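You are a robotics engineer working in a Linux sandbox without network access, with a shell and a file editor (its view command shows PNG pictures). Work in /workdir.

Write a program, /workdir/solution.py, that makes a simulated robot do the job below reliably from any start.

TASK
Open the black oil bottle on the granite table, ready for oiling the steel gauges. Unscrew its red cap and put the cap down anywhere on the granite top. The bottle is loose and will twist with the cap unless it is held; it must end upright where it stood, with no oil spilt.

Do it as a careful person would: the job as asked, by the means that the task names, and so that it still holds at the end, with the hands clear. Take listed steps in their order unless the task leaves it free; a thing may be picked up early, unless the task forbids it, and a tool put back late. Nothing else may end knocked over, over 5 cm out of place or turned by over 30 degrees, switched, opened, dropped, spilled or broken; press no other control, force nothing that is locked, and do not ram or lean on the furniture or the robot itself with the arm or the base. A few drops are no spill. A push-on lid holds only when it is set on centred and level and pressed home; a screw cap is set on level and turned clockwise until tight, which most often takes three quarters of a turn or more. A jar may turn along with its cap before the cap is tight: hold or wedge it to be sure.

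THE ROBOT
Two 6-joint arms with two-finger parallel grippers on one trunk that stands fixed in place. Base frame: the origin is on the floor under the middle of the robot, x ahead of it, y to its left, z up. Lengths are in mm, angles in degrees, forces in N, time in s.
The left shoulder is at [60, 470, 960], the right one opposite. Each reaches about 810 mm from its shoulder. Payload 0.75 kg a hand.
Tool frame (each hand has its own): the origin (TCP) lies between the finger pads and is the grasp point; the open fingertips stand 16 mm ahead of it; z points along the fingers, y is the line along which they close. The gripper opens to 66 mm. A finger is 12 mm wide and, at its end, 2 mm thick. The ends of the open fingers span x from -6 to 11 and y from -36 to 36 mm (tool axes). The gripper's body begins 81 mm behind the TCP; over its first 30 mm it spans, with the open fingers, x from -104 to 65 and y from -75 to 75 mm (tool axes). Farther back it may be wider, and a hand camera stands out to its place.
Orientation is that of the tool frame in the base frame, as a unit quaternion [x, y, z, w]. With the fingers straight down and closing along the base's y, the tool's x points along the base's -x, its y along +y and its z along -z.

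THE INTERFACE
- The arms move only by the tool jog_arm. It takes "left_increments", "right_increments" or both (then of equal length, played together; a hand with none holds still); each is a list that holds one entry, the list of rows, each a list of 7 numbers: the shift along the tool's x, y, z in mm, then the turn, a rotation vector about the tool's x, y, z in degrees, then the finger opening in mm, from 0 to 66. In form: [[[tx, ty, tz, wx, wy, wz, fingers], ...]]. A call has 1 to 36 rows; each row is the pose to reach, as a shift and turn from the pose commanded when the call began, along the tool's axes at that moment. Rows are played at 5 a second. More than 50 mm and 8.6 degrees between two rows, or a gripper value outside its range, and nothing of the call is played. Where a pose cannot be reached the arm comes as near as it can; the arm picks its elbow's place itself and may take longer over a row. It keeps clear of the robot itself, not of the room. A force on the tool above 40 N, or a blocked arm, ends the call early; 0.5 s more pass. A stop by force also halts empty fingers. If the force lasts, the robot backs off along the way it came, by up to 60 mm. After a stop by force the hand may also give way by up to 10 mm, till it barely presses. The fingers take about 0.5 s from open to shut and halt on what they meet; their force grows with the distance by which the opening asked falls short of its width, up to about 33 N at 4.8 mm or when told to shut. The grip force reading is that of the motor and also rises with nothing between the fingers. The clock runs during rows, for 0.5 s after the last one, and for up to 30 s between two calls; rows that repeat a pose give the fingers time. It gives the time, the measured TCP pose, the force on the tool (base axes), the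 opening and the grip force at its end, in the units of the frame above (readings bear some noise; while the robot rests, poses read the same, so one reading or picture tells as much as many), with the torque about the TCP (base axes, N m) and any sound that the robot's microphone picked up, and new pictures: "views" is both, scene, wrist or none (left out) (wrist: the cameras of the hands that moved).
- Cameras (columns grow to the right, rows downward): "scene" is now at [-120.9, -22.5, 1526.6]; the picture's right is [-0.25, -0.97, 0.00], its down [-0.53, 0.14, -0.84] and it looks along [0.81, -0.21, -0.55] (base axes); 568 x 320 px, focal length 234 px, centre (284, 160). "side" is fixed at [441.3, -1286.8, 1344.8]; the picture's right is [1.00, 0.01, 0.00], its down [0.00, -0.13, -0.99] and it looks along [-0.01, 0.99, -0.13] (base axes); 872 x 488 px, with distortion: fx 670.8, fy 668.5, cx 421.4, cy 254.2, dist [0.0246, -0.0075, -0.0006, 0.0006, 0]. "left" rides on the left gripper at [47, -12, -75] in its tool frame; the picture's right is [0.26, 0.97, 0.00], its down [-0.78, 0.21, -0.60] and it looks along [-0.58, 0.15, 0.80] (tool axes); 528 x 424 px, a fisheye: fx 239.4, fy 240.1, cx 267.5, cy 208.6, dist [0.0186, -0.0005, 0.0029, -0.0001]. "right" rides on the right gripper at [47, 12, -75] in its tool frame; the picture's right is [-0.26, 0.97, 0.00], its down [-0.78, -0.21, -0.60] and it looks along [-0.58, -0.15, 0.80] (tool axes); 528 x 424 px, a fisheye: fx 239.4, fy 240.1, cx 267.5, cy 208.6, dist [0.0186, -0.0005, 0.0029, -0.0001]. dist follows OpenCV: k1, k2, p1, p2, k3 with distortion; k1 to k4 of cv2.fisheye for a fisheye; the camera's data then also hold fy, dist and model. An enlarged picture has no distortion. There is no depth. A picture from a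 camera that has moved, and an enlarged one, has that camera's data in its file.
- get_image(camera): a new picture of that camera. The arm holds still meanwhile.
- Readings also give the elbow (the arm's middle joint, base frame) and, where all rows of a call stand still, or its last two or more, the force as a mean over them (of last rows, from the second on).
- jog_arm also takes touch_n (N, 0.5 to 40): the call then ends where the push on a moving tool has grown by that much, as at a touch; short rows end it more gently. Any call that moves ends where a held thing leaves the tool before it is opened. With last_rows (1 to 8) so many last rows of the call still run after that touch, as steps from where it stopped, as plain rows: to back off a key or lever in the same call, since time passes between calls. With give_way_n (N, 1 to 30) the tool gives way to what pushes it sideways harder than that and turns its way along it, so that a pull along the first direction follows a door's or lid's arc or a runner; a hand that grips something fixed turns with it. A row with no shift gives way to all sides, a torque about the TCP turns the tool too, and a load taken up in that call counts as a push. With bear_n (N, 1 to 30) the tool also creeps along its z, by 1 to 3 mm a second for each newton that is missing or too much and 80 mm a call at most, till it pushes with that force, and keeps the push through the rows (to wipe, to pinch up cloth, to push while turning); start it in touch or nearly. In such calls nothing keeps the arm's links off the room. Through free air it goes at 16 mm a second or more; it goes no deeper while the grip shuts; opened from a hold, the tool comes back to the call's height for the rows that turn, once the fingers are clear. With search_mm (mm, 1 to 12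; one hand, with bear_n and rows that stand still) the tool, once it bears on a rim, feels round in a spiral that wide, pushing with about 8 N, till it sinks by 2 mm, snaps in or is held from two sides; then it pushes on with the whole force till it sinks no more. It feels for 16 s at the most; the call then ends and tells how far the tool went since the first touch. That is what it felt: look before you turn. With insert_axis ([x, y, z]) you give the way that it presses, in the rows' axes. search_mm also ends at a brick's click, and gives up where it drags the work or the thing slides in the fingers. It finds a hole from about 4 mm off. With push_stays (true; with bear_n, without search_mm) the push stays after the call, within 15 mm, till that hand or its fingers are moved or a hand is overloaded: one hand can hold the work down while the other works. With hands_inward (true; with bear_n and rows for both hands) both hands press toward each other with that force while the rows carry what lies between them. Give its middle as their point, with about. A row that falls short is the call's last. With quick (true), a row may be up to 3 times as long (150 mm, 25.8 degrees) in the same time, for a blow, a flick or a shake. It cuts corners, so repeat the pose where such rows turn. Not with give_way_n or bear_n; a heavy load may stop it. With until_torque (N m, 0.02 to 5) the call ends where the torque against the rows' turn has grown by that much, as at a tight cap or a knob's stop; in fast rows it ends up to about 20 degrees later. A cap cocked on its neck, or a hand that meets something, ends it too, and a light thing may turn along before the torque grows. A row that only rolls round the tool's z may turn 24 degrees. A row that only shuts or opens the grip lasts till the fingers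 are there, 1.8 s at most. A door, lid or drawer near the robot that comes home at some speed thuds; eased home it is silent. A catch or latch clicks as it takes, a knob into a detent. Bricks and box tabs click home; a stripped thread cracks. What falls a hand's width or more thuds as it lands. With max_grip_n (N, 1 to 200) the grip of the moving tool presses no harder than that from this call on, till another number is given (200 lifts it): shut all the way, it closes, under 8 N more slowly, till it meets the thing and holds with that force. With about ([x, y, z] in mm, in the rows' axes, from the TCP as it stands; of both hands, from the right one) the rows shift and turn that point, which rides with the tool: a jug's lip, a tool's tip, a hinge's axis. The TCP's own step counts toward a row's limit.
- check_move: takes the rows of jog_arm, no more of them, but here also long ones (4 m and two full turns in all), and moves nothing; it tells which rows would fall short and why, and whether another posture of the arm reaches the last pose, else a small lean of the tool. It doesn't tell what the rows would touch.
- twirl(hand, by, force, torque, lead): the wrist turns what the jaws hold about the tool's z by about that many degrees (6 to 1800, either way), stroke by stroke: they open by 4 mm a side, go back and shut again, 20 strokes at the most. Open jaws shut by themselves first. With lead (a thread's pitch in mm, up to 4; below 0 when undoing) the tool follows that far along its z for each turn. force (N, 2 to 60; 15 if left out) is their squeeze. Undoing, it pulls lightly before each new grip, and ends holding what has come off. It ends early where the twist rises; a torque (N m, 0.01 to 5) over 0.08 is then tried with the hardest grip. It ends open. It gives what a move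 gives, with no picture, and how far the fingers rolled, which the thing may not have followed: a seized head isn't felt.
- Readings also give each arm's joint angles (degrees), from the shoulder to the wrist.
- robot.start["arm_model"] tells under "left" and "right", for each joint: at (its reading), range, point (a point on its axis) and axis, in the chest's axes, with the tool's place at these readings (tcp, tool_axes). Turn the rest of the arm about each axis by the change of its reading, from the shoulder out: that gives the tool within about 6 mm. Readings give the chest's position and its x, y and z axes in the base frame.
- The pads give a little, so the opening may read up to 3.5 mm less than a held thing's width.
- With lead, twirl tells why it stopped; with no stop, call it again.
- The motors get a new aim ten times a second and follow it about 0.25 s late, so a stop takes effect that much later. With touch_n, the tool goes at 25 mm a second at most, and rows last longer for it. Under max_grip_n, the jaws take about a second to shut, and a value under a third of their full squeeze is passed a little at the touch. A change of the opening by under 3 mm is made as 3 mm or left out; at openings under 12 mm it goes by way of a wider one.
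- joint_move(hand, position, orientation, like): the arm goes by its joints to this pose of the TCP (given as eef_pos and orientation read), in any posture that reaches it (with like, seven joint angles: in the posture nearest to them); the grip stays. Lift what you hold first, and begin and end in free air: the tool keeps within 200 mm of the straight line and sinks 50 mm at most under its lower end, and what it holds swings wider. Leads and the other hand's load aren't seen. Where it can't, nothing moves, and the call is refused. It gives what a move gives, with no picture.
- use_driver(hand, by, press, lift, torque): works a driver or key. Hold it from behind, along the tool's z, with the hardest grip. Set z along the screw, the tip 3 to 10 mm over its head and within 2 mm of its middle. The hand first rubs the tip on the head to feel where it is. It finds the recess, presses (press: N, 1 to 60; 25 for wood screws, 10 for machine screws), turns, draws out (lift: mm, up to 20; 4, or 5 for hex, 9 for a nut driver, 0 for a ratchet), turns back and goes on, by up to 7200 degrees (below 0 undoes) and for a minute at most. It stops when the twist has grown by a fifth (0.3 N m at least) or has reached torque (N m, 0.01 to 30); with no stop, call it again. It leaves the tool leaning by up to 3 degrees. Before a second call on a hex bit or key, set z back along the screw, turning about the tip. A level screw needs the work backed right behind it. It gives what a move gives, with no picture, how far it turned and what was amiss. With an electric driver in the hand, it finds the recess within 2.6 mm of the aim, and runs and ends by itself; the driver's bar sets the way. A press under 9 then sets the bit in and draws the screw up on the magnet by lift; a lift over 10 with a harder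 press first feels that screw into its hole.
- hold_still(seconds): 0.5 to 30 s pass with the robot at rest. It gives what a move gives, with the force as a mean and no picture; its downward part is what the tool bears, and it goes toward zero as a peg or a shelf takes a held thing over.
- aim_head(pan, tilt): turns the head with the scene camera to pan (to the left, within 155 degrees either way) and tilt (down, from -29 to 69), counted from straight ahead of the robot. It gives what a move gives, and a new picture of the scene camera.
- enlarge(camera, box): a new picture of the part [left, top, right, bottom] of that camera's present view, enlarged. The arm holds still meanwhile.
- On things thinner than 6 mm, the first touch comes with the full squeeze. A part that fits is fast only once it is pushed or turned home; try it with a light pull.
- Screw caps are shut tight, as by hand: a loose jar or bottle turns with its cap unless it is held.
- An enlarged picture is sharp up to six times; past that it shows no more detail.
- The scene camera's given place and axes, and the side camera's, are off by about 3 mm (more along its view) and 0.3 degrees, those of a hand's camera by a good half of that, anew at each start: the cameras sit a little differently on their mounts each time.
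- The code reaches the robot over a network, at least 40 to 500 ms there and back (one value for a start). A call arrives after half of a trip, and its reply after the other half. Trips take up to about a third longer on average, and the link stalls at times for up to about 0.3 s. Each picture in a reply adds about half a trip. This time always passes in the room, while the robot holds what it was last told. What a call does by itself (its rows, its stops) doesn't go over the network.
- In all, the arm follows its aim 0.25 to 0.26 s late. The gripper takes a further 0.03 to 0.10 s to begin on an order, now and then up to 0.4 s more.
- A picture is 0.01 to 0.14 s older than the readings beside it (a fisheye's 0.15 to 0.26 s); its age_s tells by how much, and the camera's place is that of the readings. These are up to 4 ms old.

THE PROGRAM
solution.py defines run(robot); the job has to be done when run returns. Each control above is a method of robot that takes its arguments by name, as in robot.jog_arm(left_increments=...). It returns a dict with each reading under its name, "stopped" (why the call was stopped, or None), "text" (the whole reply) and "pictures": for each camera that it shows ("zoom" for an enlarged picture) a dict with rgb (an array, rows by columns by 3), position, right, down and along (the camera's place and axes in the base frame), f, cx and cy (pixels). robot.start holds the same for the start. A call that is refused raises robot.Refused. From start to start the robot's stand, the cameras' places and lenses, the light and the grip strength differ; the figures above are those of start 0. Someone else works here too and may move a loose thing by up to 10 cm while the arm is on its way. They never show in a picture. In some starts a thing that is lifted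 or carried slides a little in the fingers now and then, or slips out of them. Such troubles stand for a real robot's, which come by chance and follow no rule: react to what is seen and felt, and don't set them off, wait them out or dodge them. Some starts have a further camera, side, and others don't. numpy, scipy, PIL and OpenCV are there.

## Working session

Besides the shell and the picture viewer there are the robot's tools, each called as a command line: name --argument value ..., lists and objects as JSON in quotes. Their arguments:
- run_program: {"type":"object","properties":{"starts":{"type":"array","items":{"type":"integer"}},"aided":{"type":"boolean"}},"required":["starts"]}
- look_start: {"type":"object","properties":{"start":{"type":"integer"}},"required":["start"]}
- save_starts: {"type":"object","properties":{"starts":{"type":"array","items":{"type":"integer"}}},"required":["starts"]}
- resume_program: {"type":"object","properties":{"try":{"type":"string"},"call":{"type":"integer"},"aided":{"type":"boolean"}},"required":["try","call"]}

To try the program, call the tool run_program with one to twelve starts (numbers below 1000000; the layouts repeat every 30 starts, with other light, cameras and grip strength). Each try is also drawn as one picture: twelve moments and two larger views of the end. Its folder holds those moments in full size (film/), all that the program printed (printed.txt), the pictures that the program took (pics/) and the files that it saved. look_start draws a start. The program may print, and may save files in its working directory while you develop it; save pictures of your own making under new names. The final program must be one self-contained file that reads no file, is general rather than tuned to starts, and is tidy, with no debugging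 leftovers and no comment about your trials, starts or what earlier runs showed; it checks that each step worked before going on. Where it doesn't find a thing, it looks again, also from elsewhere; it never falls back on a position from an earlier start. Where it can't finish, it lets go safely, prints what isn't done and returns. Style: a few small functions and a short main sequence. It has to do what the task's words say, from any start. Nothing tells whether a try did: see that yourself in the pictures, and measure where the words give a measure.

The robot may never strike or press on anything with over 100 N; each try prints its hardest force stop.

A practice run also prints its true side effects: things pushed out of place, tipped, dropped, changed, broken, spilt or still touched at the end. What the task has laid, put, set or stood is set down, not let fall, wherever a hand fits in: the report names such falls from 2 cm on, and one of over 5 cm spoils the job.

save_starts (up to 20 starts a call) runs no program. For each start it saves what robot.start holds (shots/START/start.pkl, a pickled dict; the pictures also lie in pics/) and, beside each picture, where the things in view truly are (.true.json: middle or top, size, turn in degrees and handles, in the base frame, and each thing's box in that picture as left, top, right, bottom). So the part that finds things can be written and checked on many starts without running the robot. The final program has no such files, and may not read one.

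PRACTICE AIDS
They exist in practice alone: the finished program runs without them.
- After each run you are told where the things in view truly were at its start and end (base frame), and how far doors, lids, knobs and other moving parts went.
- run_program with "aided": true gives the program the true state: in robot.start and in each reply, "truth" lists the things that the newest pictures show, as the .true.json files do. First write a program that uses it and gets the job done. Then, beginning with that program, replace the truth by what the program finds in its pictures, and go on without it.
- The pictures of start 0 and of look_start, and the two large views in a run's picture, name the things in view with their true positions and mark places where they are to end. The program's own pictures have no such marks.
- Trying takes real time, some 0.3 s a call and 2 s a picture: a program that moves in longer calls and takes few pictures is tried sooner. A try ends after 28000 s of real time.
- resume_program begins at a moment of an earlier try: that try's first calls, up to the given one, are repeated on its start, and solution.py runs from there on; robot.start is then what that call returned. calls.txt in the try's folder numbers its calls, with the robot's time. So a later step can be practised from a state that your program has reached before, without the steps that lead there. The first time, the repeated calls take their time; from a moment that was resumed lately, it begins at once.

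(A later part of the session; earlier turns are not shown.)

View /workdir/pics/m0.png

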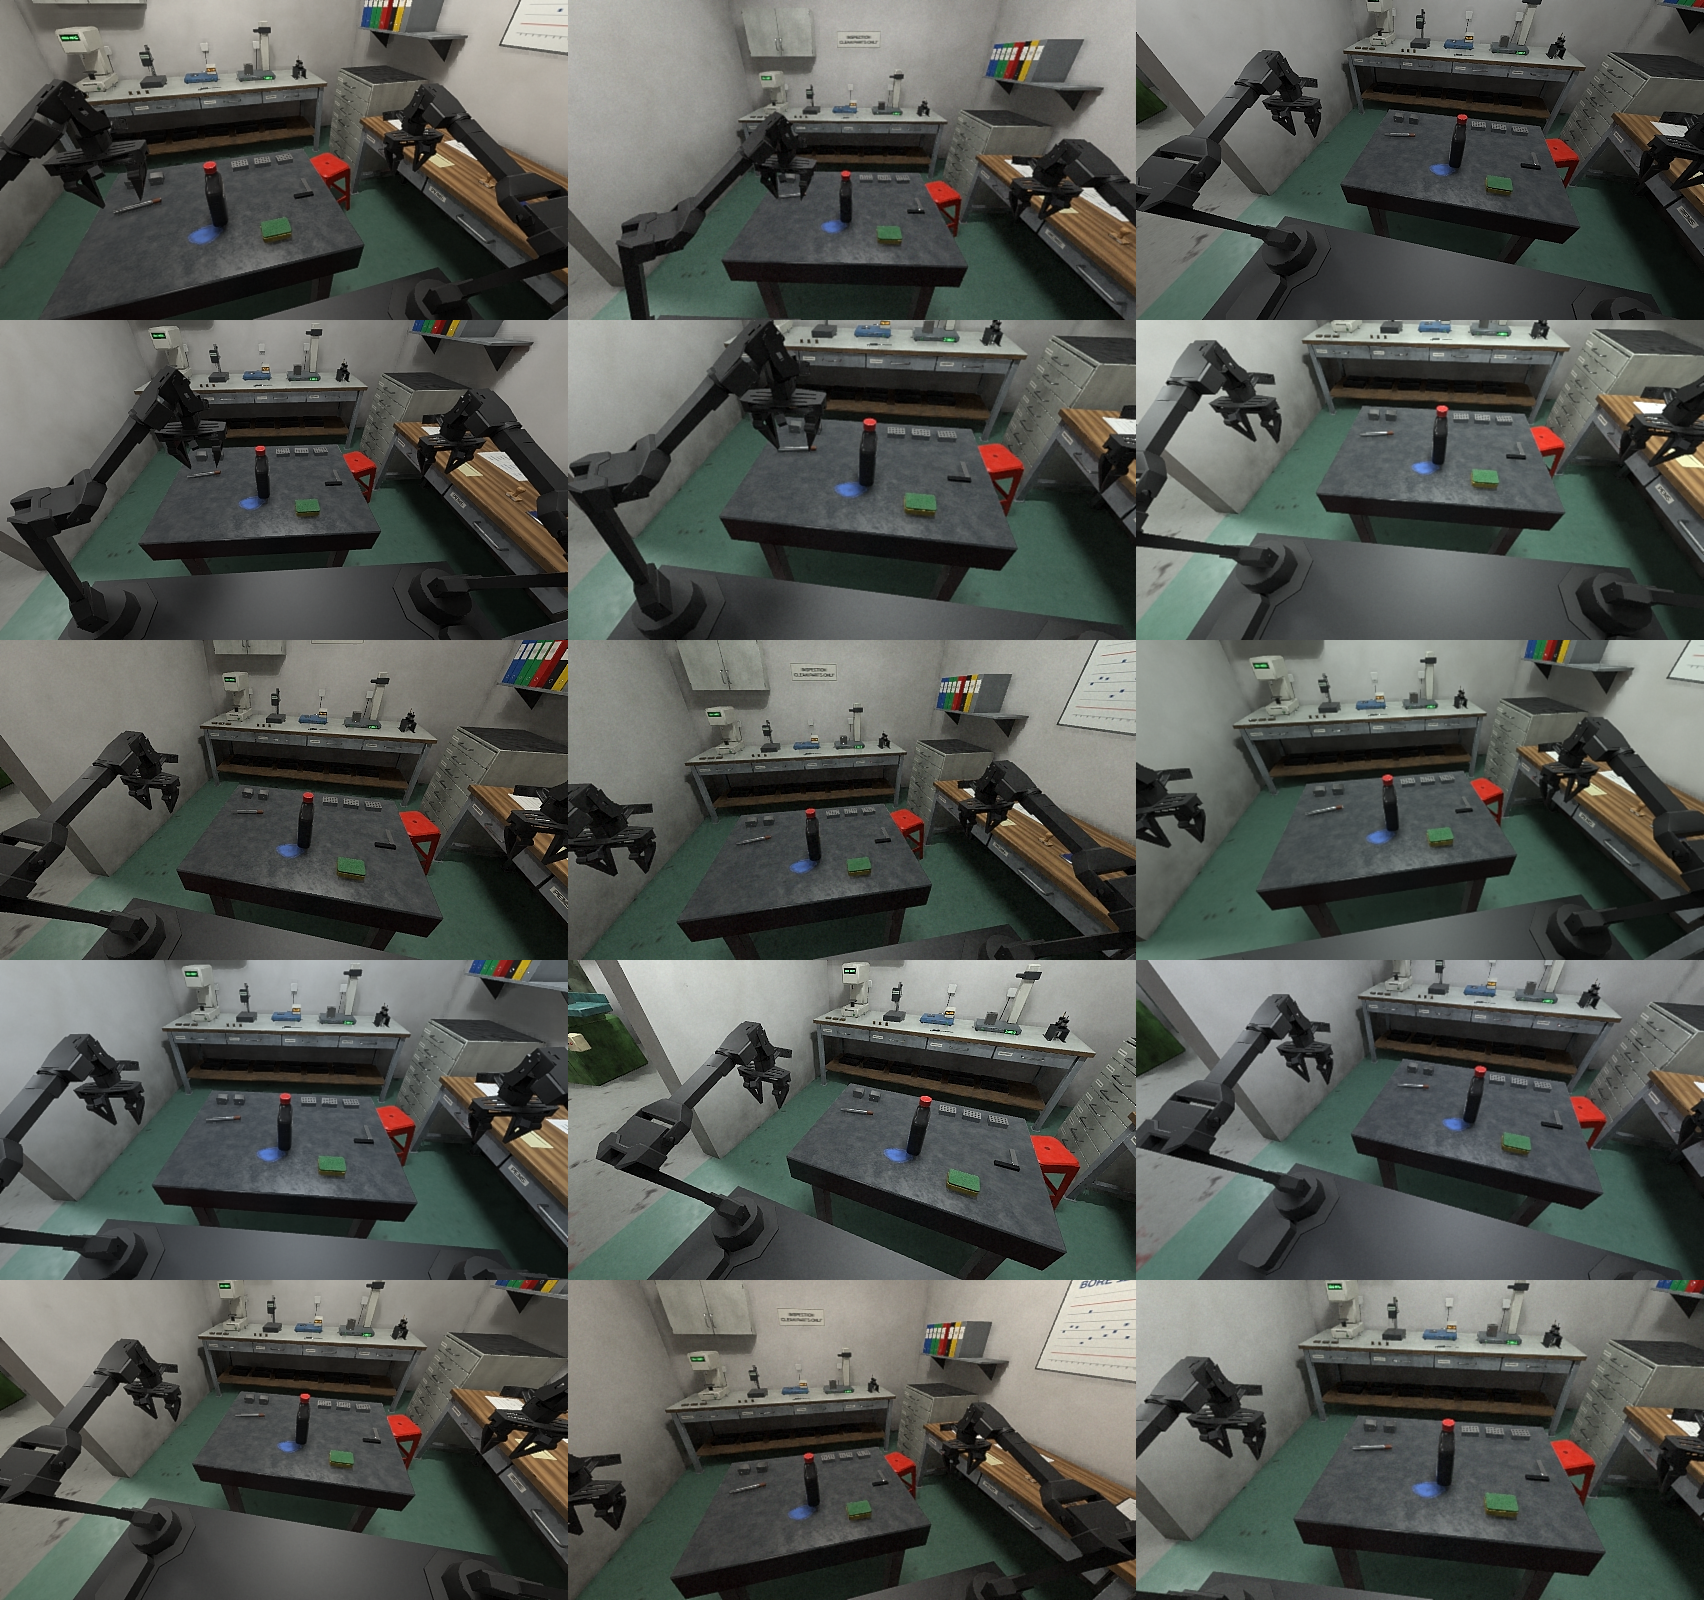

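View /workdir/pics/m1.png

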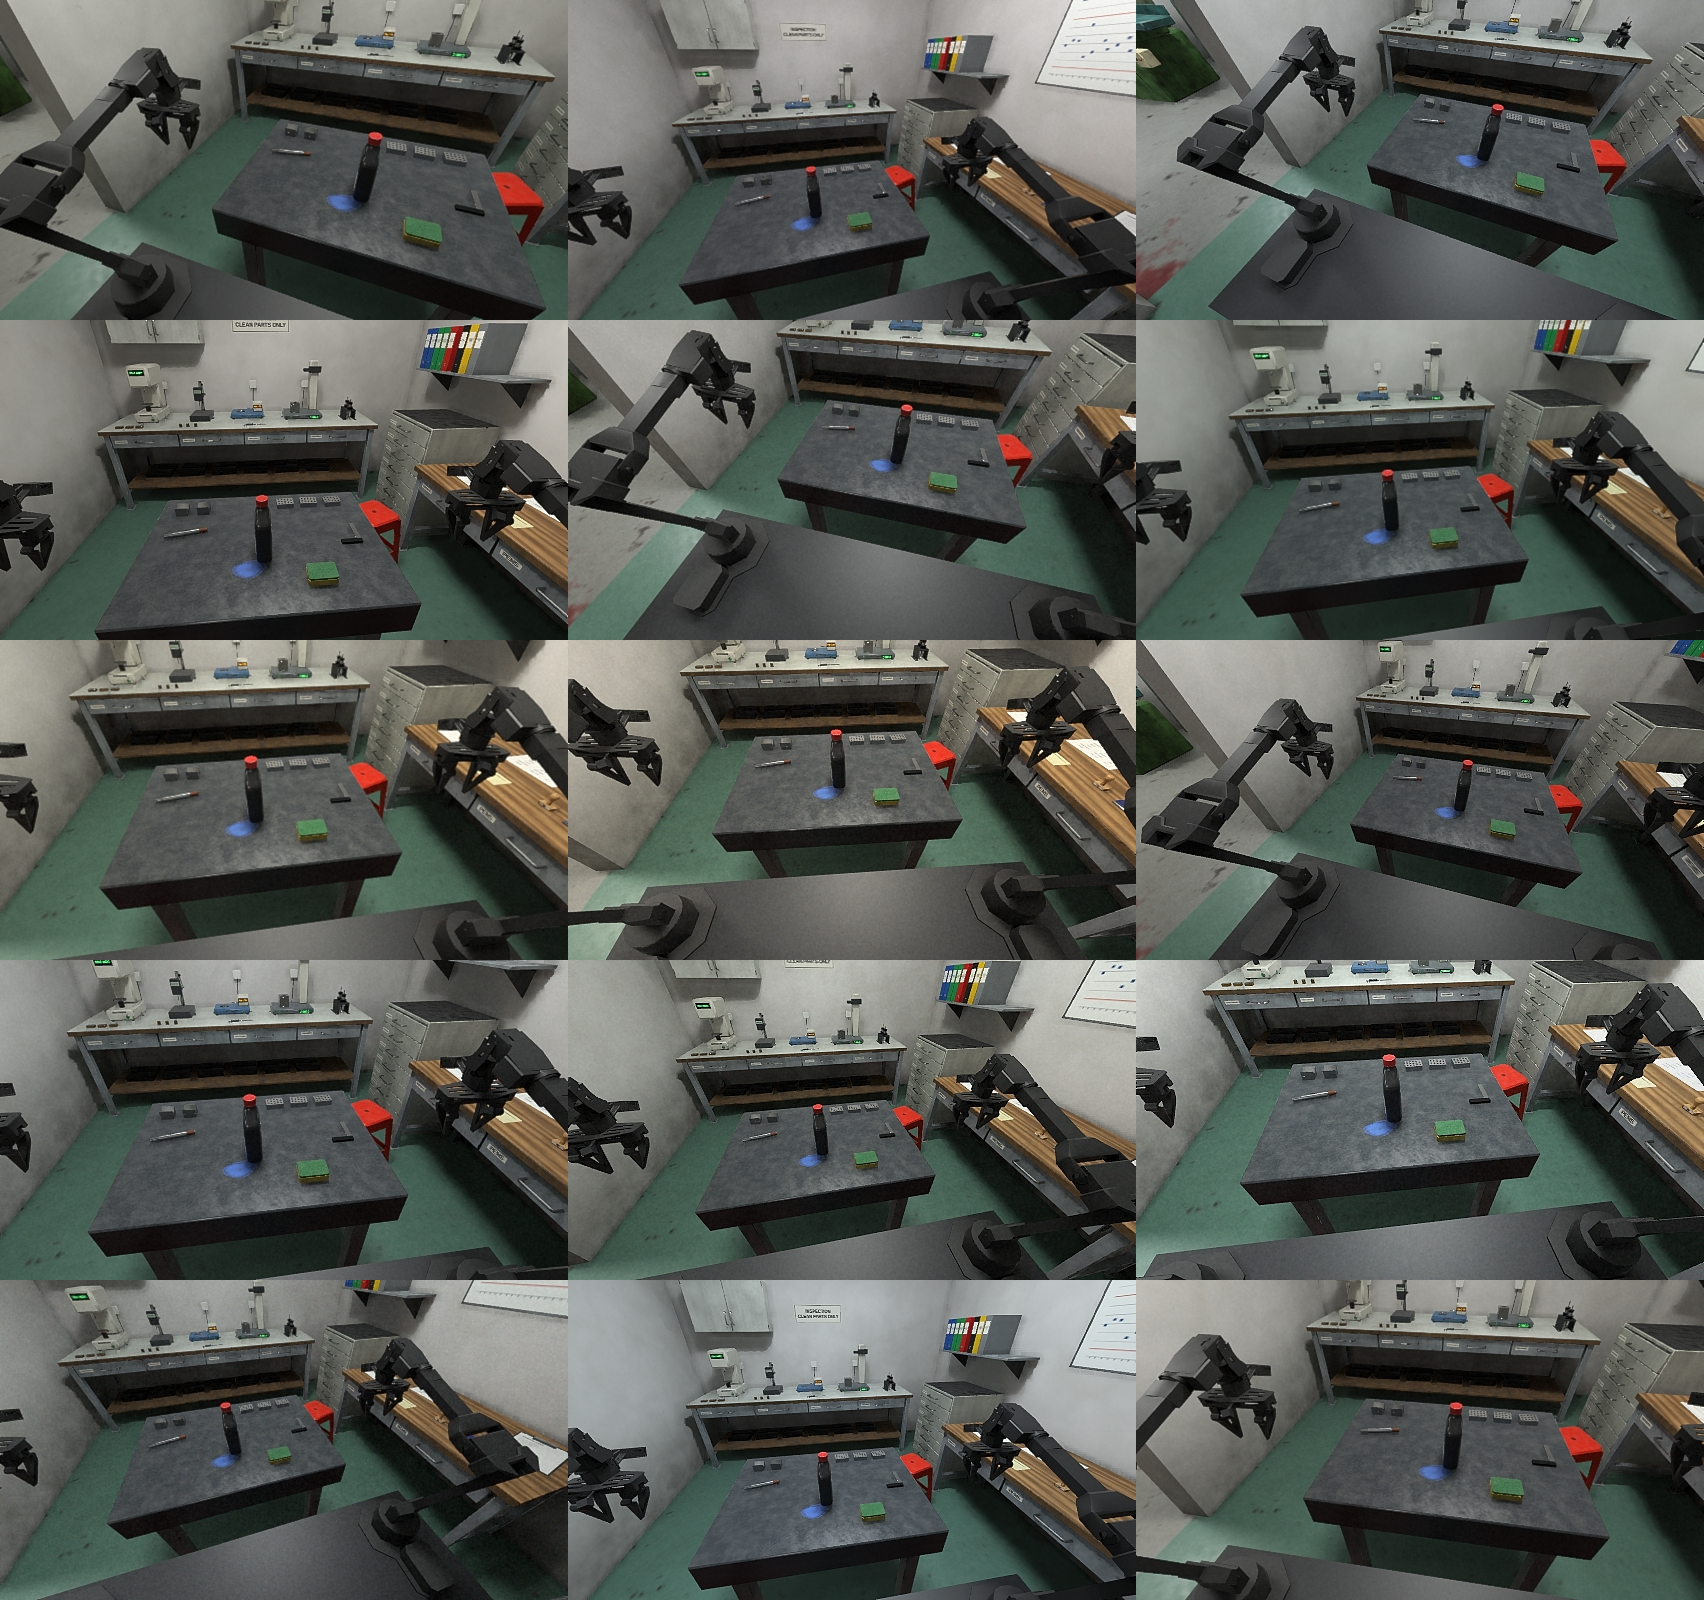

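```bash
cd /workdir; python3 -c "
from PIL import Image
import pickle
W=Image.new('RGB',(436*4,244*4))
for j in range(16):
    im=Image.open(f'shots/{j}/pics/000_side.png'); s=pickle.load(open(f'shots/{j}/start.pkl','rb'))['pictures']['side']
    print(j,im.size,s['position'],s['along'],s['f'])
    W.paste(im.resize((436,244)),((j%4)*436,(j//4)*244))
W.save('pics/s0.png')
im=Image.open('shots/0/pics/000_side.png').crop((400,260,540,410)).resize((840,900),Image.LANCZOS); im.save('pics/b.png')
"
```

```text
0 (872, 488) [  441.3 -1286.8  1344.8] [-0.005   0.9918 -0.1275] 670.8
1 (872, 488) [1243.9   35.9 1368.2] [-0.9628 -0.1602 -0.2175] 670.8
2 (872, 488) [ 727.7  888.9 1381.6] [-0.4182 -0.8814 -0.2198] 670.8
3 (872, 488) [1133.4  208.1 1362.3] [-0.9147 -0.3413 -0.2164] 670.8
4 (872, 488) [  570.5 -1294.5  1349.5] [-0.1299  0.9828 -0.1312] 670.8
5 (872, 488) [ 350.8 2154.2 1593.6] [ 0.0499 -0.9803 -0.1909] 670.8
6 (872, 488) [  70.1 2720.1 1676.2] [ 0.1312 -0.9743 -0.183 ] 670.8
7 (872, 488) [1367.7   19.  1482.3] [-0.9489 -0.0141 -0.3153] 670.8
8 (872, 488) [ 510.3 2725.9 1801.5] [-0.0099 -0.9743 -0.2249] 670.8
9 (872, 488) [ 516.7 2144.8 1588. ] [-0.0383 -0.9801 -0.1946] 670.8
10 (872, 488) [ 634.5 1276.5 1353.3] [-0.1918 -0.9705 -0.1462] 670.8
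11 (872, 488) [1011.2 -730.3 1439.6] [-0.7228  0.6271 -0.2904] 670.8
12 (872, 488) [ 722.9 -886.8 1380.5] [-0.4143  0.8854 -0.2107] 670.8
13 (872, 488) [ 710.7  893.4 1382.2] [-0.3986 -0.8903 -0.2202] 670.8
14 (872, 488) [ 995.4 -752.4 1404.6] [-0.709   0.659  -0.2512] 670.8
15 (872, 488) [ 948.1 -739.2 1531.2] [-0.6586  0.6433 -0.3904] 670.8
```

View /workdir/pics/s0.png

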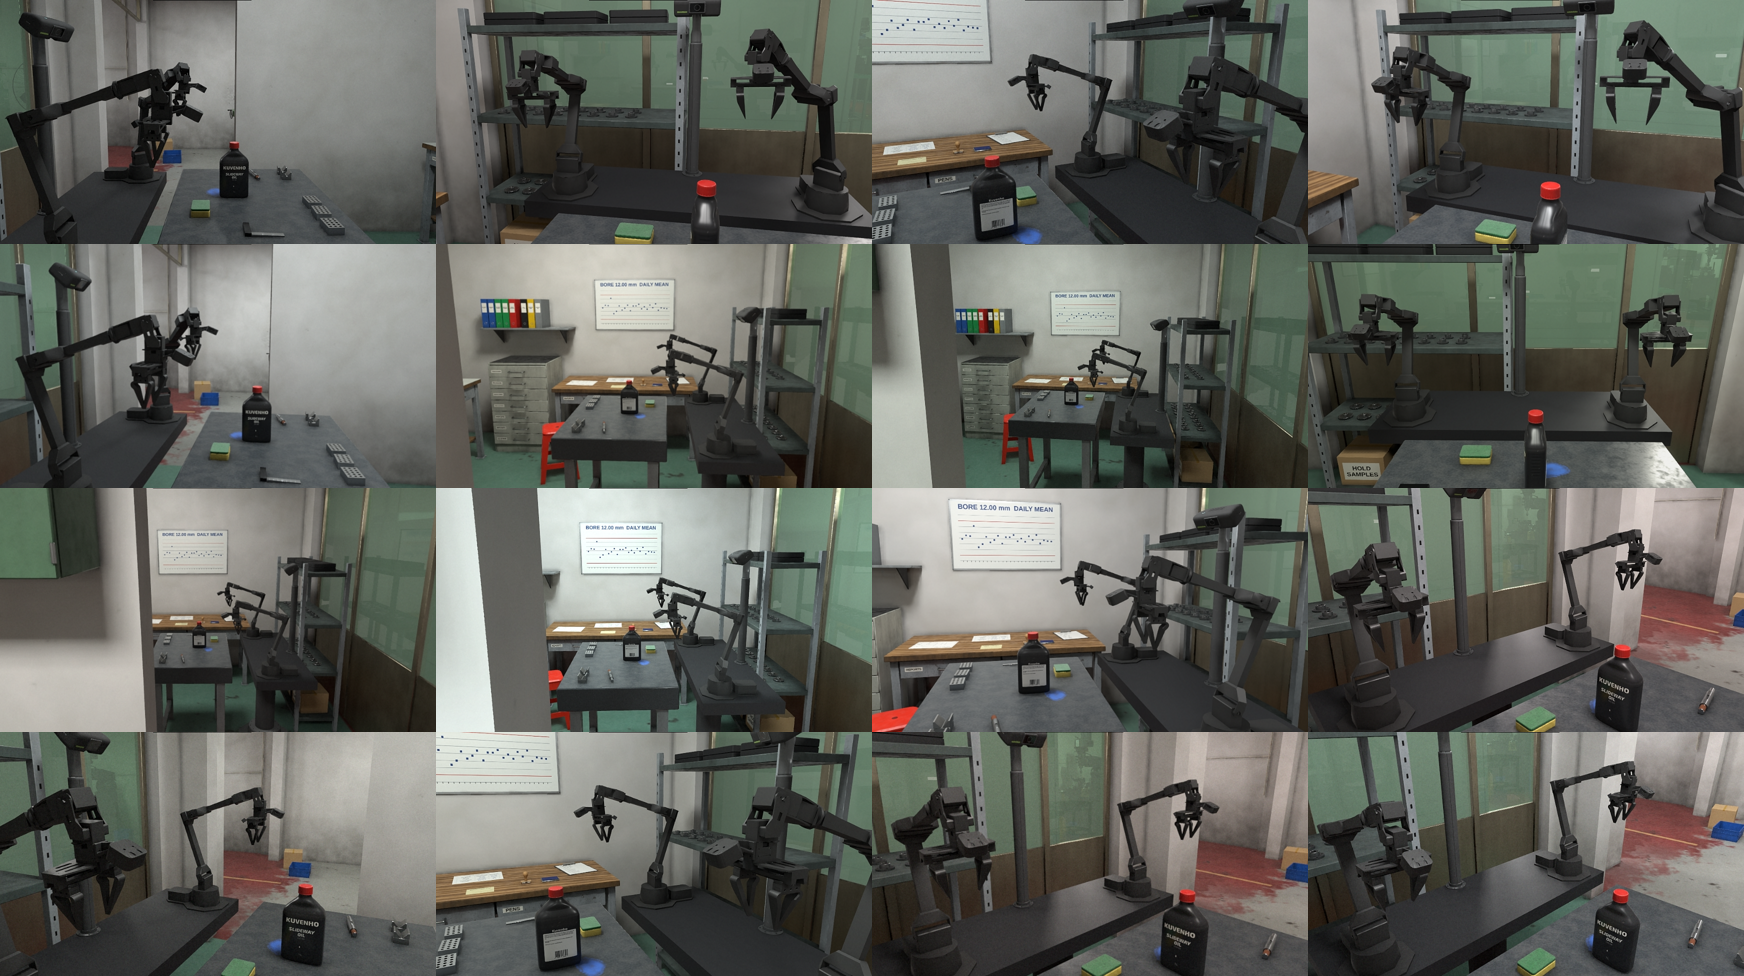

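View /workdir/pics/b.png

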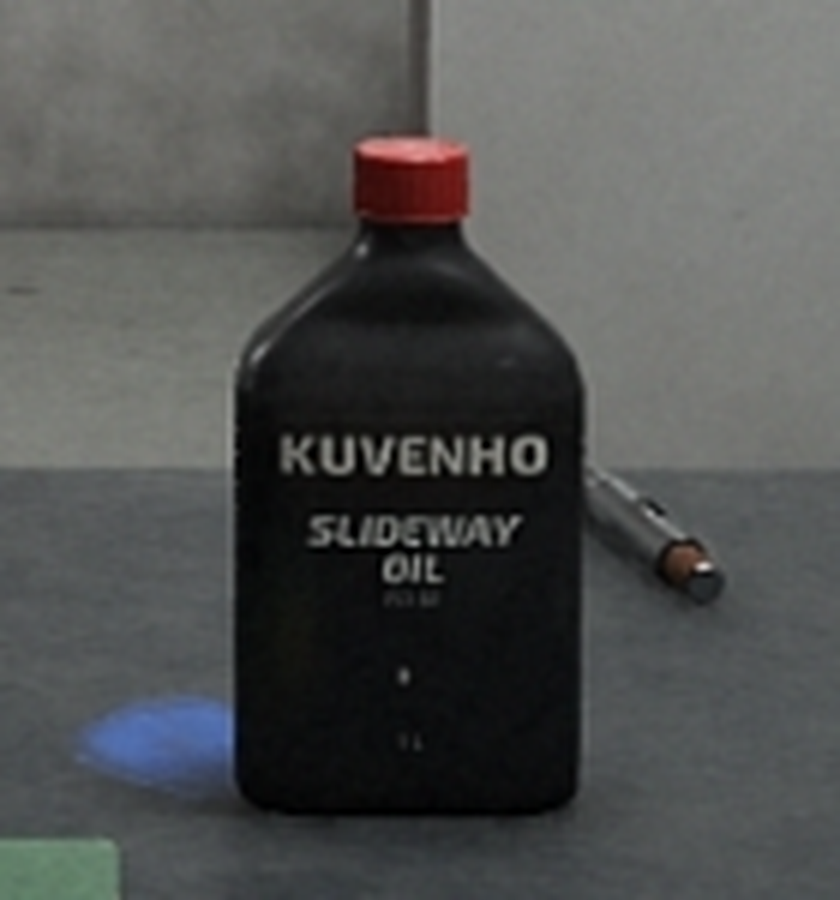

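```bash
mkdir -p /workdir/dev; cd /workdir/dev; cat > kin.py <<'EOF'
import numpy as np, pickle
from scipy.spatial.transform import Rotation as Rot
from scipy.optimize import least_squares
def fk(m,q):
    R=np.eye(3); t=np.zeros(3); pts=[]
    for a0,p,ax,a in zip(m['at'],m['point'],m['axis'],q):
        p=np.array(p); pts.append(R@p+t+[0,0,960])
        r=Rot.from_rotvec(np.radians(a-a0)*np.array(ax)).as_matrix()
        t=t+R@(p-r@p); R=R@r
    return R@np.array(m['tcp'])+t+[0,0,960], R@np.array(m['tool_axes']).T, pts
def frame(az,tilt):
    a,t=np.radians([az,tilt]); z=np.array([np.cos(t)*np.cos(a),np.cos(t)*np.sin(a),-np.sin(t)]); y=np.array([-np.sin(a),np.cos(a),0])
    return np.c_[np.cross(y,z),y,z]
def ik(m,p,R,q0):
    idx=[0,1,3,4,5,6]; rg=np.array(m['range'])[idx]
    def f(x):
        q=np.zeros(7); q[idx]=x; P,Q,_=fk(m,q)
        return np.r_[P-p,200*Rot.from_matrix(R.T@Q).as_rotvec()]
    r=least_squares(f,np.clip(np.array(q0,float)[idx],rg[:,0]+.1,rg[:,1]-.1),bounds=(rg[:,0],rg[:,1]))
    q=np.zeros(7); q[idx]=r.x
    return q,np.linalg.norm(r.fun)
if __name__=='__main__':
    np.set_printoptions(precision=0,suppress=True,linewidth=150)
    M=pickle.load(open('../shots/2/start.pkl','rb'))['arm_model']
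    print(M['left']['axis'],M['left']['at'])
    for b in [(530,50),(580,50),(580,0)]:
        print(b,'top-down',ik(M['left'],np.array([*b,1095]),frame(-40,90),[40,20,0,40,0,100,0]))
        print(' hold R',ik(M['right'],np.array([b[0]-35,b[1],970]),frame(0,5),[50,40,0,60,-70,60,70]))
        print(' hold L',ik(M['left'],np.array([b[0]-35,b[1],970]),frame(0,5),[50,40,0,60,70,60,-70]))
        for t in (0,15,30):
            q=[40,20,0,60,-60,40,60]
            for az in (-90,-80,-70,-60,-50,-40,-30,-20):
                q,e=ik(M['left'],np.array([*b,1095]),frame(az,t),q); print('  ',t,az,q,round(e,1))
EOF
python3 kin.py; cd ..; python3 -c "
from PIL import Image
W=Image.new('RGB',(1500,700))
W.paste(Image.open('shots/1/pics/000_side.png').crop((560,40,740,280)).resize((525,700),Image.LANCZOS),(0,0))
W.paste(Image.open('shots/0/pics/000_side.png').crop((240,110,420,350)).resize((525,700),Image.LANCZOS),(525,0))
W.paste(Image.open('shots/14/pics/000_side.png').crop((120,100,300,380)).resize((450,700),Image.LANCZOS),(1050,0))
W.point(lambda v:int(255*(v/255)**0.6)).save('pics/g.png')"
```

```text
[[0.0, 0.0, -1.0], [-0.0012, 1.0, 0.0], [0.0, 0.0, 0.0], [-0.0012, 1.0, 0.0], [-0.9487, -0.0011, -0.3162], [-0.0016, 1.0, 0.001], [0.0081, -0.001, 1.0]] [-0.07, -19.19, 0.0, 90.76, -0.06, 108.9, -0.16]
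(530, 50) top-down (array([ 42.,  49.,   0.,  11.,   0., 104.,   2.]), np.float64(79.01434932828555))
 hold R (array([ 66.,  57.,   0.,  50., -92.,  65., 106.]), np.float64(6.780560792726233e-13))
 hold L (array([ 61.,  39.,   0.,  86.,  77., -63., -54.]), np.float64(4.5825200397594525e-12))
   0 -90 [ 25.  37.   0.  67. -84. -66.  75.] 0.0
   0 -80 [ 27.  31.   0.  77. -77. -55.  68.] 0.0
   0 -70 [ 30.  26.   0.  85. -67. -44.  59.] 0.0
   0 -60 [ 34.  22.   0.  91. -51. -35.  46.] 0.0
   0 -50 [ 38.  21.   0.  94. -27. -27.  24.] 0.0
   0 -40 [ 43.  20.   0.  95.   6. -25.  -6.] 0.0
   0 -30 [ 47.  21.   0.  93.  37. -29. -33.] 0.0
   0 -20 [ 51.  24.   0.  89.  57. -38. -51.] 0.0
   15 -90 [  26.   36.    0.   59. -105.  -64.   92.] 0.0
   15 -80 [  28.   29.    0.   70. -102.  -51.   90.] 0.0
   15 -70 [ 31.  24.   0.  78. -99. -38.  89.] 0.0
   15 -60 [ 34.  20.   0.  84. -95. -25.  88.] 0.0
   15 -50 [ 38.  18.   0.  87. -90. -11.  87.] 0.0
   15 -40 [  43.   18.    0.   88. -102.    3.  102.] 0.0
   15 -30 [ 47.  19.   0.  86. -88.  16.  92.] 0.0
   15 -20 [ 51.  21.   0.  82. -83.  30.  91.] 0.0
   30 -90 [ 28.  38.   0.  44.  55.  70. -69.] 0.0
   30 -80 [ 30.  31.   0.  57.  52.  58. -66.] 0.0
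   30 -70 [ 32.  26.   0.  66.  48.  46. -59.] 0.0
   30 -60 [ 35.  22.   0.  71.  39.  35. -47.] 0.0
   30 -50 [ 39.  20.   0.  74.  22.  27. -25.] 0.0
   30 -40 [42. 20.  0. 75. -5. 25.  6.] 0.0
   30 -30 [ 46.  21.   0.  74. -29.  30.  34.] 0.0
   30 -20 [ 50.  24.   0.  70. -43.  39.  52.] 0.0
(580, 50) top-down (array([39., 50.,  0., 11.,  0., 98., -1.]), np.float64(102.81856122996577))
 hold R (array([ 61.,  65.,   0.,  34., -89.,  61.,  97.]), np.float64(1.882625514696795e-12))
 hold L (array([ 56.,  43.,   0.,  77.,  76., -58., -57.]), np.float64(2.7240832087212375e-12))
   0 -90 [ 23.  49.   0.  44. -89. -67.  86.] 0.0
   0 -80 [ 25.  40.   0.  60. -83. -56.  77.] 0.0
   0 -70 [ 27.  34.   0.  71. -74. -45.  68.] 0.0
   0 -60 [ 30.  30.   0.  78. -61. -34.  56.] 0.0
   0 -50 [ 34.  28.   0.  82. -39. -25.  37.] 0.0
   0 -40 [ 38.  27.   0.  84.  -4. -21.   4.] 0.0
   0 -30 [ 43.  27.   0.  83.  33. -24. -31.] 0.0
   0 -20 [ 47.  30.   0.  79.  57. -32. -53.] 0.0
   15 -90 [  24.   51.    0.   30. -110.  -70.  105.] 0.0
   15 -80 [  25.   40.    0.   51. -108.  -56.   99.] 0.0
   15 -70 [  28.   33.    0.   63. -106.  -42.   98.] 0.0
   15 -60 [  31.   29.    0.   70. -105.  -29.   98.] 0.0
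   15 -50 [  35.   26.    0.   75. -107.  -16.  104.] 0.0
   15 -40 [  38.   25.    0.   76. -158.   -4.  158.] 0.0
   15 -30 [ 43.  26.   0.  75. -70.  13.  73.] 0.0
   15 -20 [ 46.  28.   0.  71. -75.  26.  81.] 0.0
   30 -90 [ 26.  57.   0.  11.  52.  79. -58.] 11.3
   30 -80 [ 27.  46.   0.  30.  49.  67. -57.] 0.0
   30 -70 [ 29.  37.   0.  46.  45.  53. -54.] 0.0
   30 -60 [ 32.  32.   0.  55.  37.  42. -44.] 0.0
   30 -50 [ 35.  30.   0.  60.  24.  34. -28.] 0.0
   30 -40 [39. 28.  0. 62.  3. 30. -3.] 0.0
   30 -30 [ 42.  29.   0.  60. -20.  33.  23.] 0.0
   30 -20 [ 45.  32.   0.  56. -35.  40.  41.] 0.0
(580, 0) top-down (array([42., 52.,  0., 11.,  0., 92.,  2.]), np.float64(123.2094296431729))
 hold R (array([ 59.,  52.,   0.,  60., -98.,  59., 113.]), np.float64(2.908116851927678e-12))
 hold L (array([ 59.,  52.,   0.,  60.,  82., -59., -67.]), np.float64(3.2630519275311014e-13))
   0 -90 [ 27.  59.   0.  25. -93. -63.  97.] 0.0
   0 -80 [ 29.  46.   0.  49. -86. -51.  83.] 0.0
   0 -70 [ 32.  40.   0.  61. -76. -39.  73.] 0.0
   0 -60 [ 35.  36.   0.  68. -62. -28.  59.] 0.0
   0 -50 [ 39.  34.   0.  72. -35. -19.  34.] 0.0
   0 -40 [ 43.  33.   0.  73.  10. -17. -10.] 0.0
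   0 -30 [ 47.  34.   0.  71.  49. -23. -47.] 0.0
   0 -20 [ 50.  37.   0.  66.  69. -33. -66.] 0.0
   15 -90 [  28.   61.    0.   11. -114.  -67.  116.] 9.0
   15 -80 [  30.   48.    0.   36. -113.  -54.  109.] 0.0
   15 -70 [  32.   40.    0.   51. -113.  -40.  107.] 0.0
   15 -60 [  36.   35.    0.   59. -115.  -26.  111.] 0.0
   15 -50 [  39.   33.    0.   64. -130.  -14.  128.] 0.0
   15 -40 [  42.   32.    0.   65. -175.   -8.  175.] 8.7
   15 -30 [  41.   32.    0.   67. -173.   -5.  175.] 41.5
   15 -20 [  40.   31.    0.   70. -171.   -1.  175.] 74.0
   30 -90 [ 30.  58.   0.  11.  50.  72. -56.] 26.9
   30 -80 [ 32.  57.   0.  11.  44.  68. -48.] 10.7
   30 -70 [ 34.  49.   0.  25.  37.  58. -42.] 0.0
   30 -60 [ 36.  41.   0.  39.  29.  46. -34.] 0.0
   30 -50 [ 40.  38.   0.  45.  15.  38. -17.] 0.0
   30 -40 [43. 38.  0. 46. -4. 36.  5.] 0.0
   30 -30 [ 46.  39.   0.  43. -21.  41.  25.] 0.0
   30 -20 [ 49.  44.   0.  35. -33.  50.  38.] 0.0
```

View /workdir/pics/g.png

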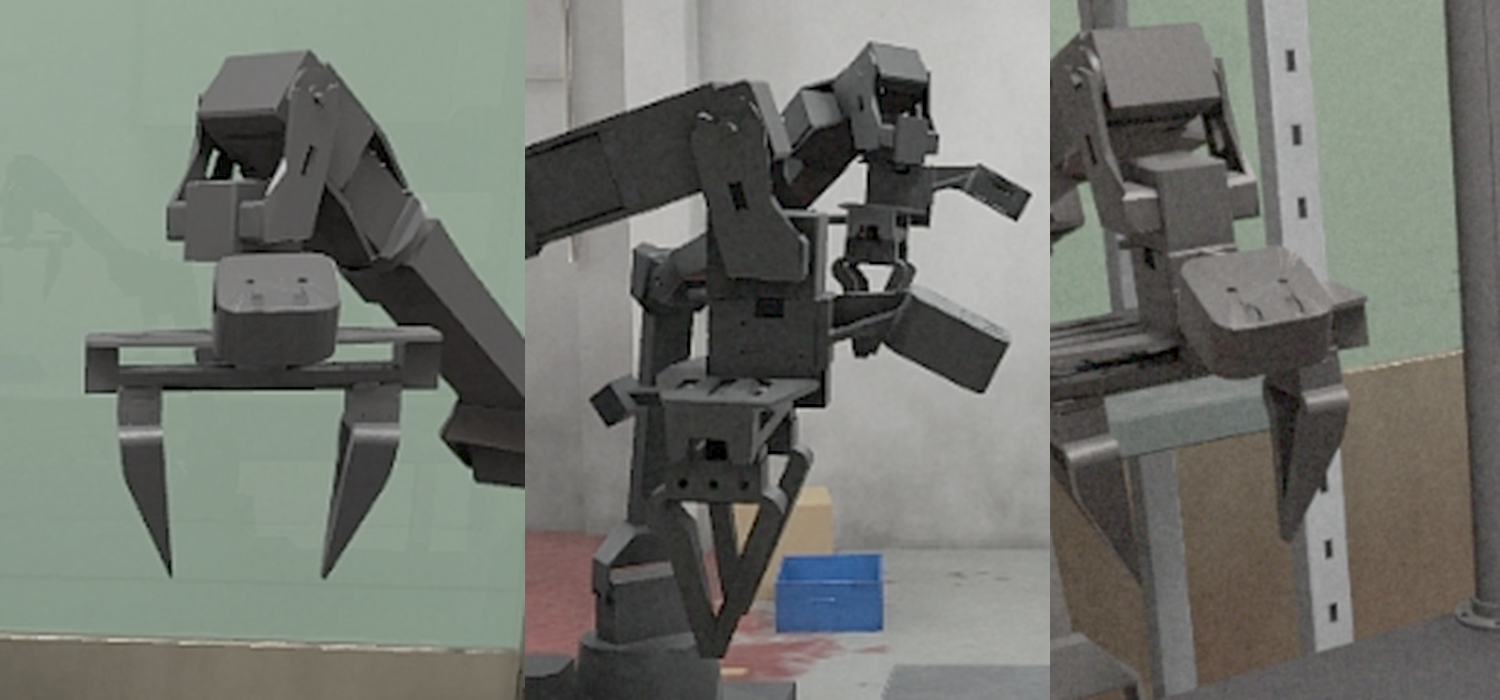

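```bash
cd /workdir/dev; cat > lib0.py <<'EOF'
import numpy as np, pickle, cv2
from scipy.spatial.transform import Rotation as Rot
np.set_printoptions(precision=1,suppress=True,linewidth=160)
def frame(az,tilt):
    a,t=np.radians([az,tilt]); z=np.array([np.cos(t)*np.cos(a),np.cos(t)*np.sin(a),-np.sin(t)]); y=np.array([-np.sin(a),np.cos(a),0])
    return np.c_[np.cross(y,z),y,z]
LOG=[]
class Bot:
    def __init__(s,robot):
        s.r=robot; s.last=robot.start; s.open={h:66 for h in('left','right')}
    def call(s,name,**k):
        o=getattr(s.r,name)(**k)
        if 'left_eef_pos' in o: s.last=o
        LOG.append((name,k,o)); return o
    def pose(s,h):
        return np.array(s.last[h+'_eef_pos'],float),Rot.from_quat(s.last[h+'_orientation']).as_matrix()
    def show(s,h,tag=''):
        o=s.last; p,R=s.pose(h)
        print(tag,h,'t',o['time_s'],p,'az/tilt/roll',np.degrees([np.arctan2(-R[0,1],R[1,1]),-np.arcsin(R[2,2]),np.arcsin(R[2,1])]),'F',o[h+'_contact_force'],'T',o[h+'_wrist_torque'],'op',o[h+'_opening'],o[h+'_grasp_force'],'q',o[h+'_joint angles'],o['stopped'])
    def rows(s,h,p,R,step=20,ang=5):
        p0,R0=s.pose(h); d=R0.T@(p-p0); w=np.degrees(Rot.from_matrix(R0.T@R).as_rotvec())
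        n=int(max(1,np.ceil(np.linalg.norm(d)/step),np.ceil(np.linalg.norm(w)/ang)))
        return [[*map(float,d*(i+1)/n),*map(float,w*(i+1)/n),s.open[h]] for i in range(n)]
    def move(s,h,p,R,step=20,ang=5,**k):
        return s.call('jog_arm',**{h+'_increments':[s.rows(h,p,R,step,ang)]},**k)
    def grip(s,h,v,n=3,**k):
        s.open[h]=v
        return s.call('jog_arm',**{h+'_increments':[[[0,0,0,0,0,0,v]]*n]},**k)
    def jm(s,h,p,R,like):
        return s.call('joint_move',hand=h,position=[float(v) for v in p],orientation=[float(v) for v in Rot.from_matrix(R).as_quat()],like=like)
def save(): pickle.dump(LOG,open('log.pkl','wb'))
EOF
cat > e1.py <<'EOF'
def run(robot):
    B=Bot(robot)
    T={t['name']:t for t in robot.start['truth']}
    print(T.keys())
    b=np.array(T['slideway oil bottle']['centre']); cap=np.array([b[0],b[1],1095.])
    try:
        o=B.call('aim_head',pan=0,tilt=35); print(o['text'])
        o=B.call('enlarge',camera='scene',box=[234,110,334,230]); print(o['text']); print({k:v for k,v in o['pictures']['zoom'].items() if k!='rgb'})
        R=frame(0,10); p=np.array([b[0]-30,b[1],985])-R[:,2]*130
        o=B.jm('right',p,R,[66,50,0,60,-92,65,100]); print(o['text']); print(p); B.show('right')
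        B.call('get_image',camera='right')
        B.move('right',p,R); B.show('right')
        B.call('get_image',camera='right')
        p=p+R[:,2]*60
        B.move('right',p,R,views='both'); print(p); B.show('right')
        B.move('right',p,R,views='wrist'); B.show('right')
        o=B.call('enlarge',camera='right',box=[130,50,400,424]); print({k:v for k,v in o['pictures']['zoom'].items() if k!='rgb'})
        R=frame(-45,28); p=cap-R[:,2]*120
        o=B.jm('left',p,R,[40,20,0,60,10,35,-10]); print(p); B.show('left')
        B.move('left',p,R,views='wrist'); B.show('left')
        p=cap-R[:,2]*60
        B.move('left',p,R,views='both'); print(p);B.show('left')
        B.move('left',p,R,views='wrist'); B.show('left')
        B.call('get_image',camera='side')
        o=B.call('check_move',left_increments=[B.rows('left',cap,frame(-75,28))]); print(o['text'])
        o=B.call('check_move',left_increments=[B.rows('left',cap,frame(0,28))]); print(o['text'])
        o=B.call('check_move',left_increments=[B.rows('left',cap-[50,0,50],frame(0,0))]); print(o['text']); print(o.keys())
    finally: save()
EOF
cat lib0.py e1.py > ../solution.py
```

```text
(no output)
```

run_program --starts '[0]' --aided true

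```text
start 0: the program ran to its end; ended at 16 s after 17 calls; force stops 0; side effects: none; picture: runs/003_start0/film.png
truly, at the start (base frame, mm): slideway oil bottle middle [530.0, 50.0, 991.0], turned 0.0 degrees; lid middle [530.0, 50.0, 1095.0], turned 0.0 degrees; try square middle [600.0, -280.0, 884.0], turned -90.0 degrees; sponge middle [400.0, -130.0, 896.0]
truly, at the end (base frame, mm): slideway oil bottle middle [530.0, 50.0, 991.0], turned 0.0 degrees; lid middle [530.0, 50.0, 1095.0], turned 0.0 degrees; sponge middle [400.0, -130.0, 896.0]; try square middle [600.0, -280.0, 884.0], turned -90.0 degrees; drive shaft middle [650.0, 350.0, 891.0], turned -80.0 degrees; setup block middle [820.0, -52.0, 892.0], turned -87.0 degrees; vee block middle [800.0, 308.0, 900.0], turned -91.0 degrees; setup block middle [820.0, -159.0, 892.0], turned -92.0 degrees
[137.9, 378.9, 1242.1]
right_eef_pos: [372.2, 45.9, 998.5]
right_orientation: [-0.003, 0.771, -0.01, 0.636]
right_contact_force: [-5.7, -22.6, 1.5]
right_wrist_torque: [-0.13, 0.0, -0.42]
right_opening: 66.0
right_grasp_force: 0.1
right_joint angles: [77.4, 43.2, 0.0, 66.5, -83.4, 75.2, 106.6]
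right_elbow: [114.1, -226.9, 1138.1]
chest position: [-0.0, -0.1, 960.0]
chest axes: [[1.0, 0.0, 0.0], [0.0, 1.0, 0.0], [0.0, 0.0, 1.0]]
head pan, tilt: [0.0, 35.0]
[ 372.    50.  1007.6]
 right t 4.2 [372.2  45.9 998.5] az/tilt/roll [-0.5 11.  -1.1] F [-5.7, -22.6, 1.5] T [-0.13, 0.0, -0.42] op 66.0 0.1 q [77.4, 43.2, 0.0, 66.5, -83.4, 75.2, 106.6] None
 right t 5.6 [ 373.1   51.1 1004.5] az/tilt/roll [ 0.1  9.9 -0.4] F [-4.5, -22.6, 1.6] T [-0.06, 0.05, -0.42] op 66.0 0.2 q [77.4, 43.5, 0.0, 65.4, -84.4, 74.9, 106.6] None
[431.1  50.  997.2]
 right t 7.2 [426.9  50.3 998.9] az/tilt/roll [ 0.  10.   0.4] F [-8.5, -23.4, 1.6] T [0.02, 0.05, -0.38] op 66.0 0.0 q [71.9, 47.0, 0.0, 60.0, -85.3, 69.7, 104.9] None
 right t 8.3 [431.3  50.3 998.8] az/tilt/roll [ 0.1 10.1  0.5] F [-9.5, -25.0, 1.2] T [0.01, 0.08, -0.45] op 66.0 0.0 q [71.4, 47.3, 0.0, 59.5, -85.3, 69.3, 104.7] None
{'position': array([348.9,  62.8, 966.8]), 'right': array([0. , 1. , 0.3]), 'down': array([-0.5, -0.2,  0.9]), 'along': array([ 0.9, -0.2,  0.4]), 'f': 227.6, 'cx': 269.0, 'cy': 200.4, 'age_s': 0.204}
[ 455.1  124.9 1151.3]
 left t 11.5 [ 458.6  120.7 1131.7] az/tilt/roll [-45.4  30.4  -0.2] F [12.2, -10.3, 3.9] T [0.26, 0.26, -0.06] op 66.0 0.0 q [39.2, 0.0, 0.0, 95.1, 12.4, 26.0, -14.2] None
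 left t 12.6 [ 456.1  126.3 1148.9] az/tilt/roll [-45.   28.3   0.2] F [8.9, -4.9, -0.9] T [0.14, 0.22, -0.07] op 66.0 0.0 q [39.0, -1.9, 0.0, 95.4, 12.0, 25.4, -13.9] None
[ 492.5   87.5 1123.2]
 left t 14.0 [ 488.1   93.  1137.5] az/tilt/roll [-44.7  26.8  -0.1] F [-10.6, 9.7, -4.5] T [0.21, 0.4, -0.11] op 66.0 0.0 q [39.8, 6.6, 0.0, 87.8, 11.4, 23.0, -12.6] None
 left t 15.3 [ 492.8   86.4 1122.8] az/tilt/roll [-44.8  28.    0.2] F [-10.4, 9.1, -3.2] T [0.29, 0.39, -0.08] op 66.0 0.1 q [40.2, 8.6, 0.0, 87.3, 10.1, 22.4, -11.6] None
every row is in reach
every row is in reach
left hand would fall short: row 7, 8, 9, 10, 11 (row 7: the arm would meet the other arm; short by 8.0 mm and 5.0 degrees; no clear posture reaches the last pose from here; it does with the tool turned by [0.0, 21.0, -22.0] degrees about the base axes)
dict_keys(['stopped', 'text', 'left hand would fall short', 'truth', 'pictures'])
```

```bash
cd /workdir/runs/003_start0; ls . pics film; cat calls.txt | cut -c1-150; head -c 1500 printed.txt | tail -c 900
```

```text
.:
calls.txt
film
film.png
log.pkl
pics
printed.txt
solution.py

film:
00_0s.png
01_0s.png
02_1s.png
03_1s.png
04_7s.png
05_7s.png
06_13s.png
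07_13s.png
08_14s.png
09_14s.png
10_16s.png
11_16s.png

pics:
000_left.json
000_left.png
000_right.json
000_right.png
000_scene.json
000_scene.png
000_side.json
000_side.png
001_scene.json
001_scene.png
002_zoom.json
002_zoom.png
004_right.json
004_right.png
006_right.json
006_right.png
007_right.json
007_right.png
007_scene.json
007_scene.png
008_right.json
008_right.png
009_zoom.json
009_zoom.png
011_left.json
011_left.png
013_left.json
013_left.png
013_scene.json
013_scene.png
014_left.json
014_left.png
015_side.json
015_side.png
1 1.3 s aim_head
2 1.6 s enlarge
3 4.2 s joint_move
4 4.4 s get_image
5 5.6 s jog_arm
6 5.8 s get_image
7 7.2 s jog_arm
8 8.3 s jog_arm
9 8.6 s enlarge
10 11.5 s joint_move
11 12.6 s jog_arm
12 14.0 s jog_arm
13 15.3 s jog_arm
14 15.6 s get_image
15 15.9 s check_move
16 16.1 s check_move
17 16.3 s check_move
s: [0.0, -19.3, 0.0, 90.7, -0.2, 108.9, 0.0]
right_elbow: [16.9, -470.1, 1262.9]
chest position: [-0.0, -0.1, 960.0]
chest axes: [[1.0, 0.0, 0.0], [0.0, 1.0, 0.0], [0.0, 0.0, 1.0]]
head pan, tilt: [0.0, 35.0]
2.67 times; it has an f, cx and cy of its own
{'position': array([-118.9,   -0. , 1523.9]), 'right': array([ 0., -1.,  0.]), 'down': array([-0.6, -0. , -0.8]), 'along': array([ 0.8,  0. , -0.6]), 'f': 624.3, 'cx': 284.0, 'cy': 133.3, 'age_s': 0.073}
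time_s: 4.2
left_eef_pos: [298.3, 192.6, 1210.4]
left_orientation: [0.0, 1.0, 0.004, -0.002]
left_contact_force: [0.8, -1.6, 1.3]
left_wrist_torque: [0.04, 0.14, -0.06]
left_opening: 66.0
left_grasp_force: 0.1
left_joint angles: [49.4, 11.8, 0.0, 44.1, -0.2, 124.8, 49.3]
left_elbow: [137.9, 378.9, 1242.1]
right_eef_pos: [372.2, 45.9, 998.5]
right_orientation: [-0.003, 0.771, -0.01, 0.636]
right_contact_force: [-5.7, -22.6, 1.5]
right_wri
```

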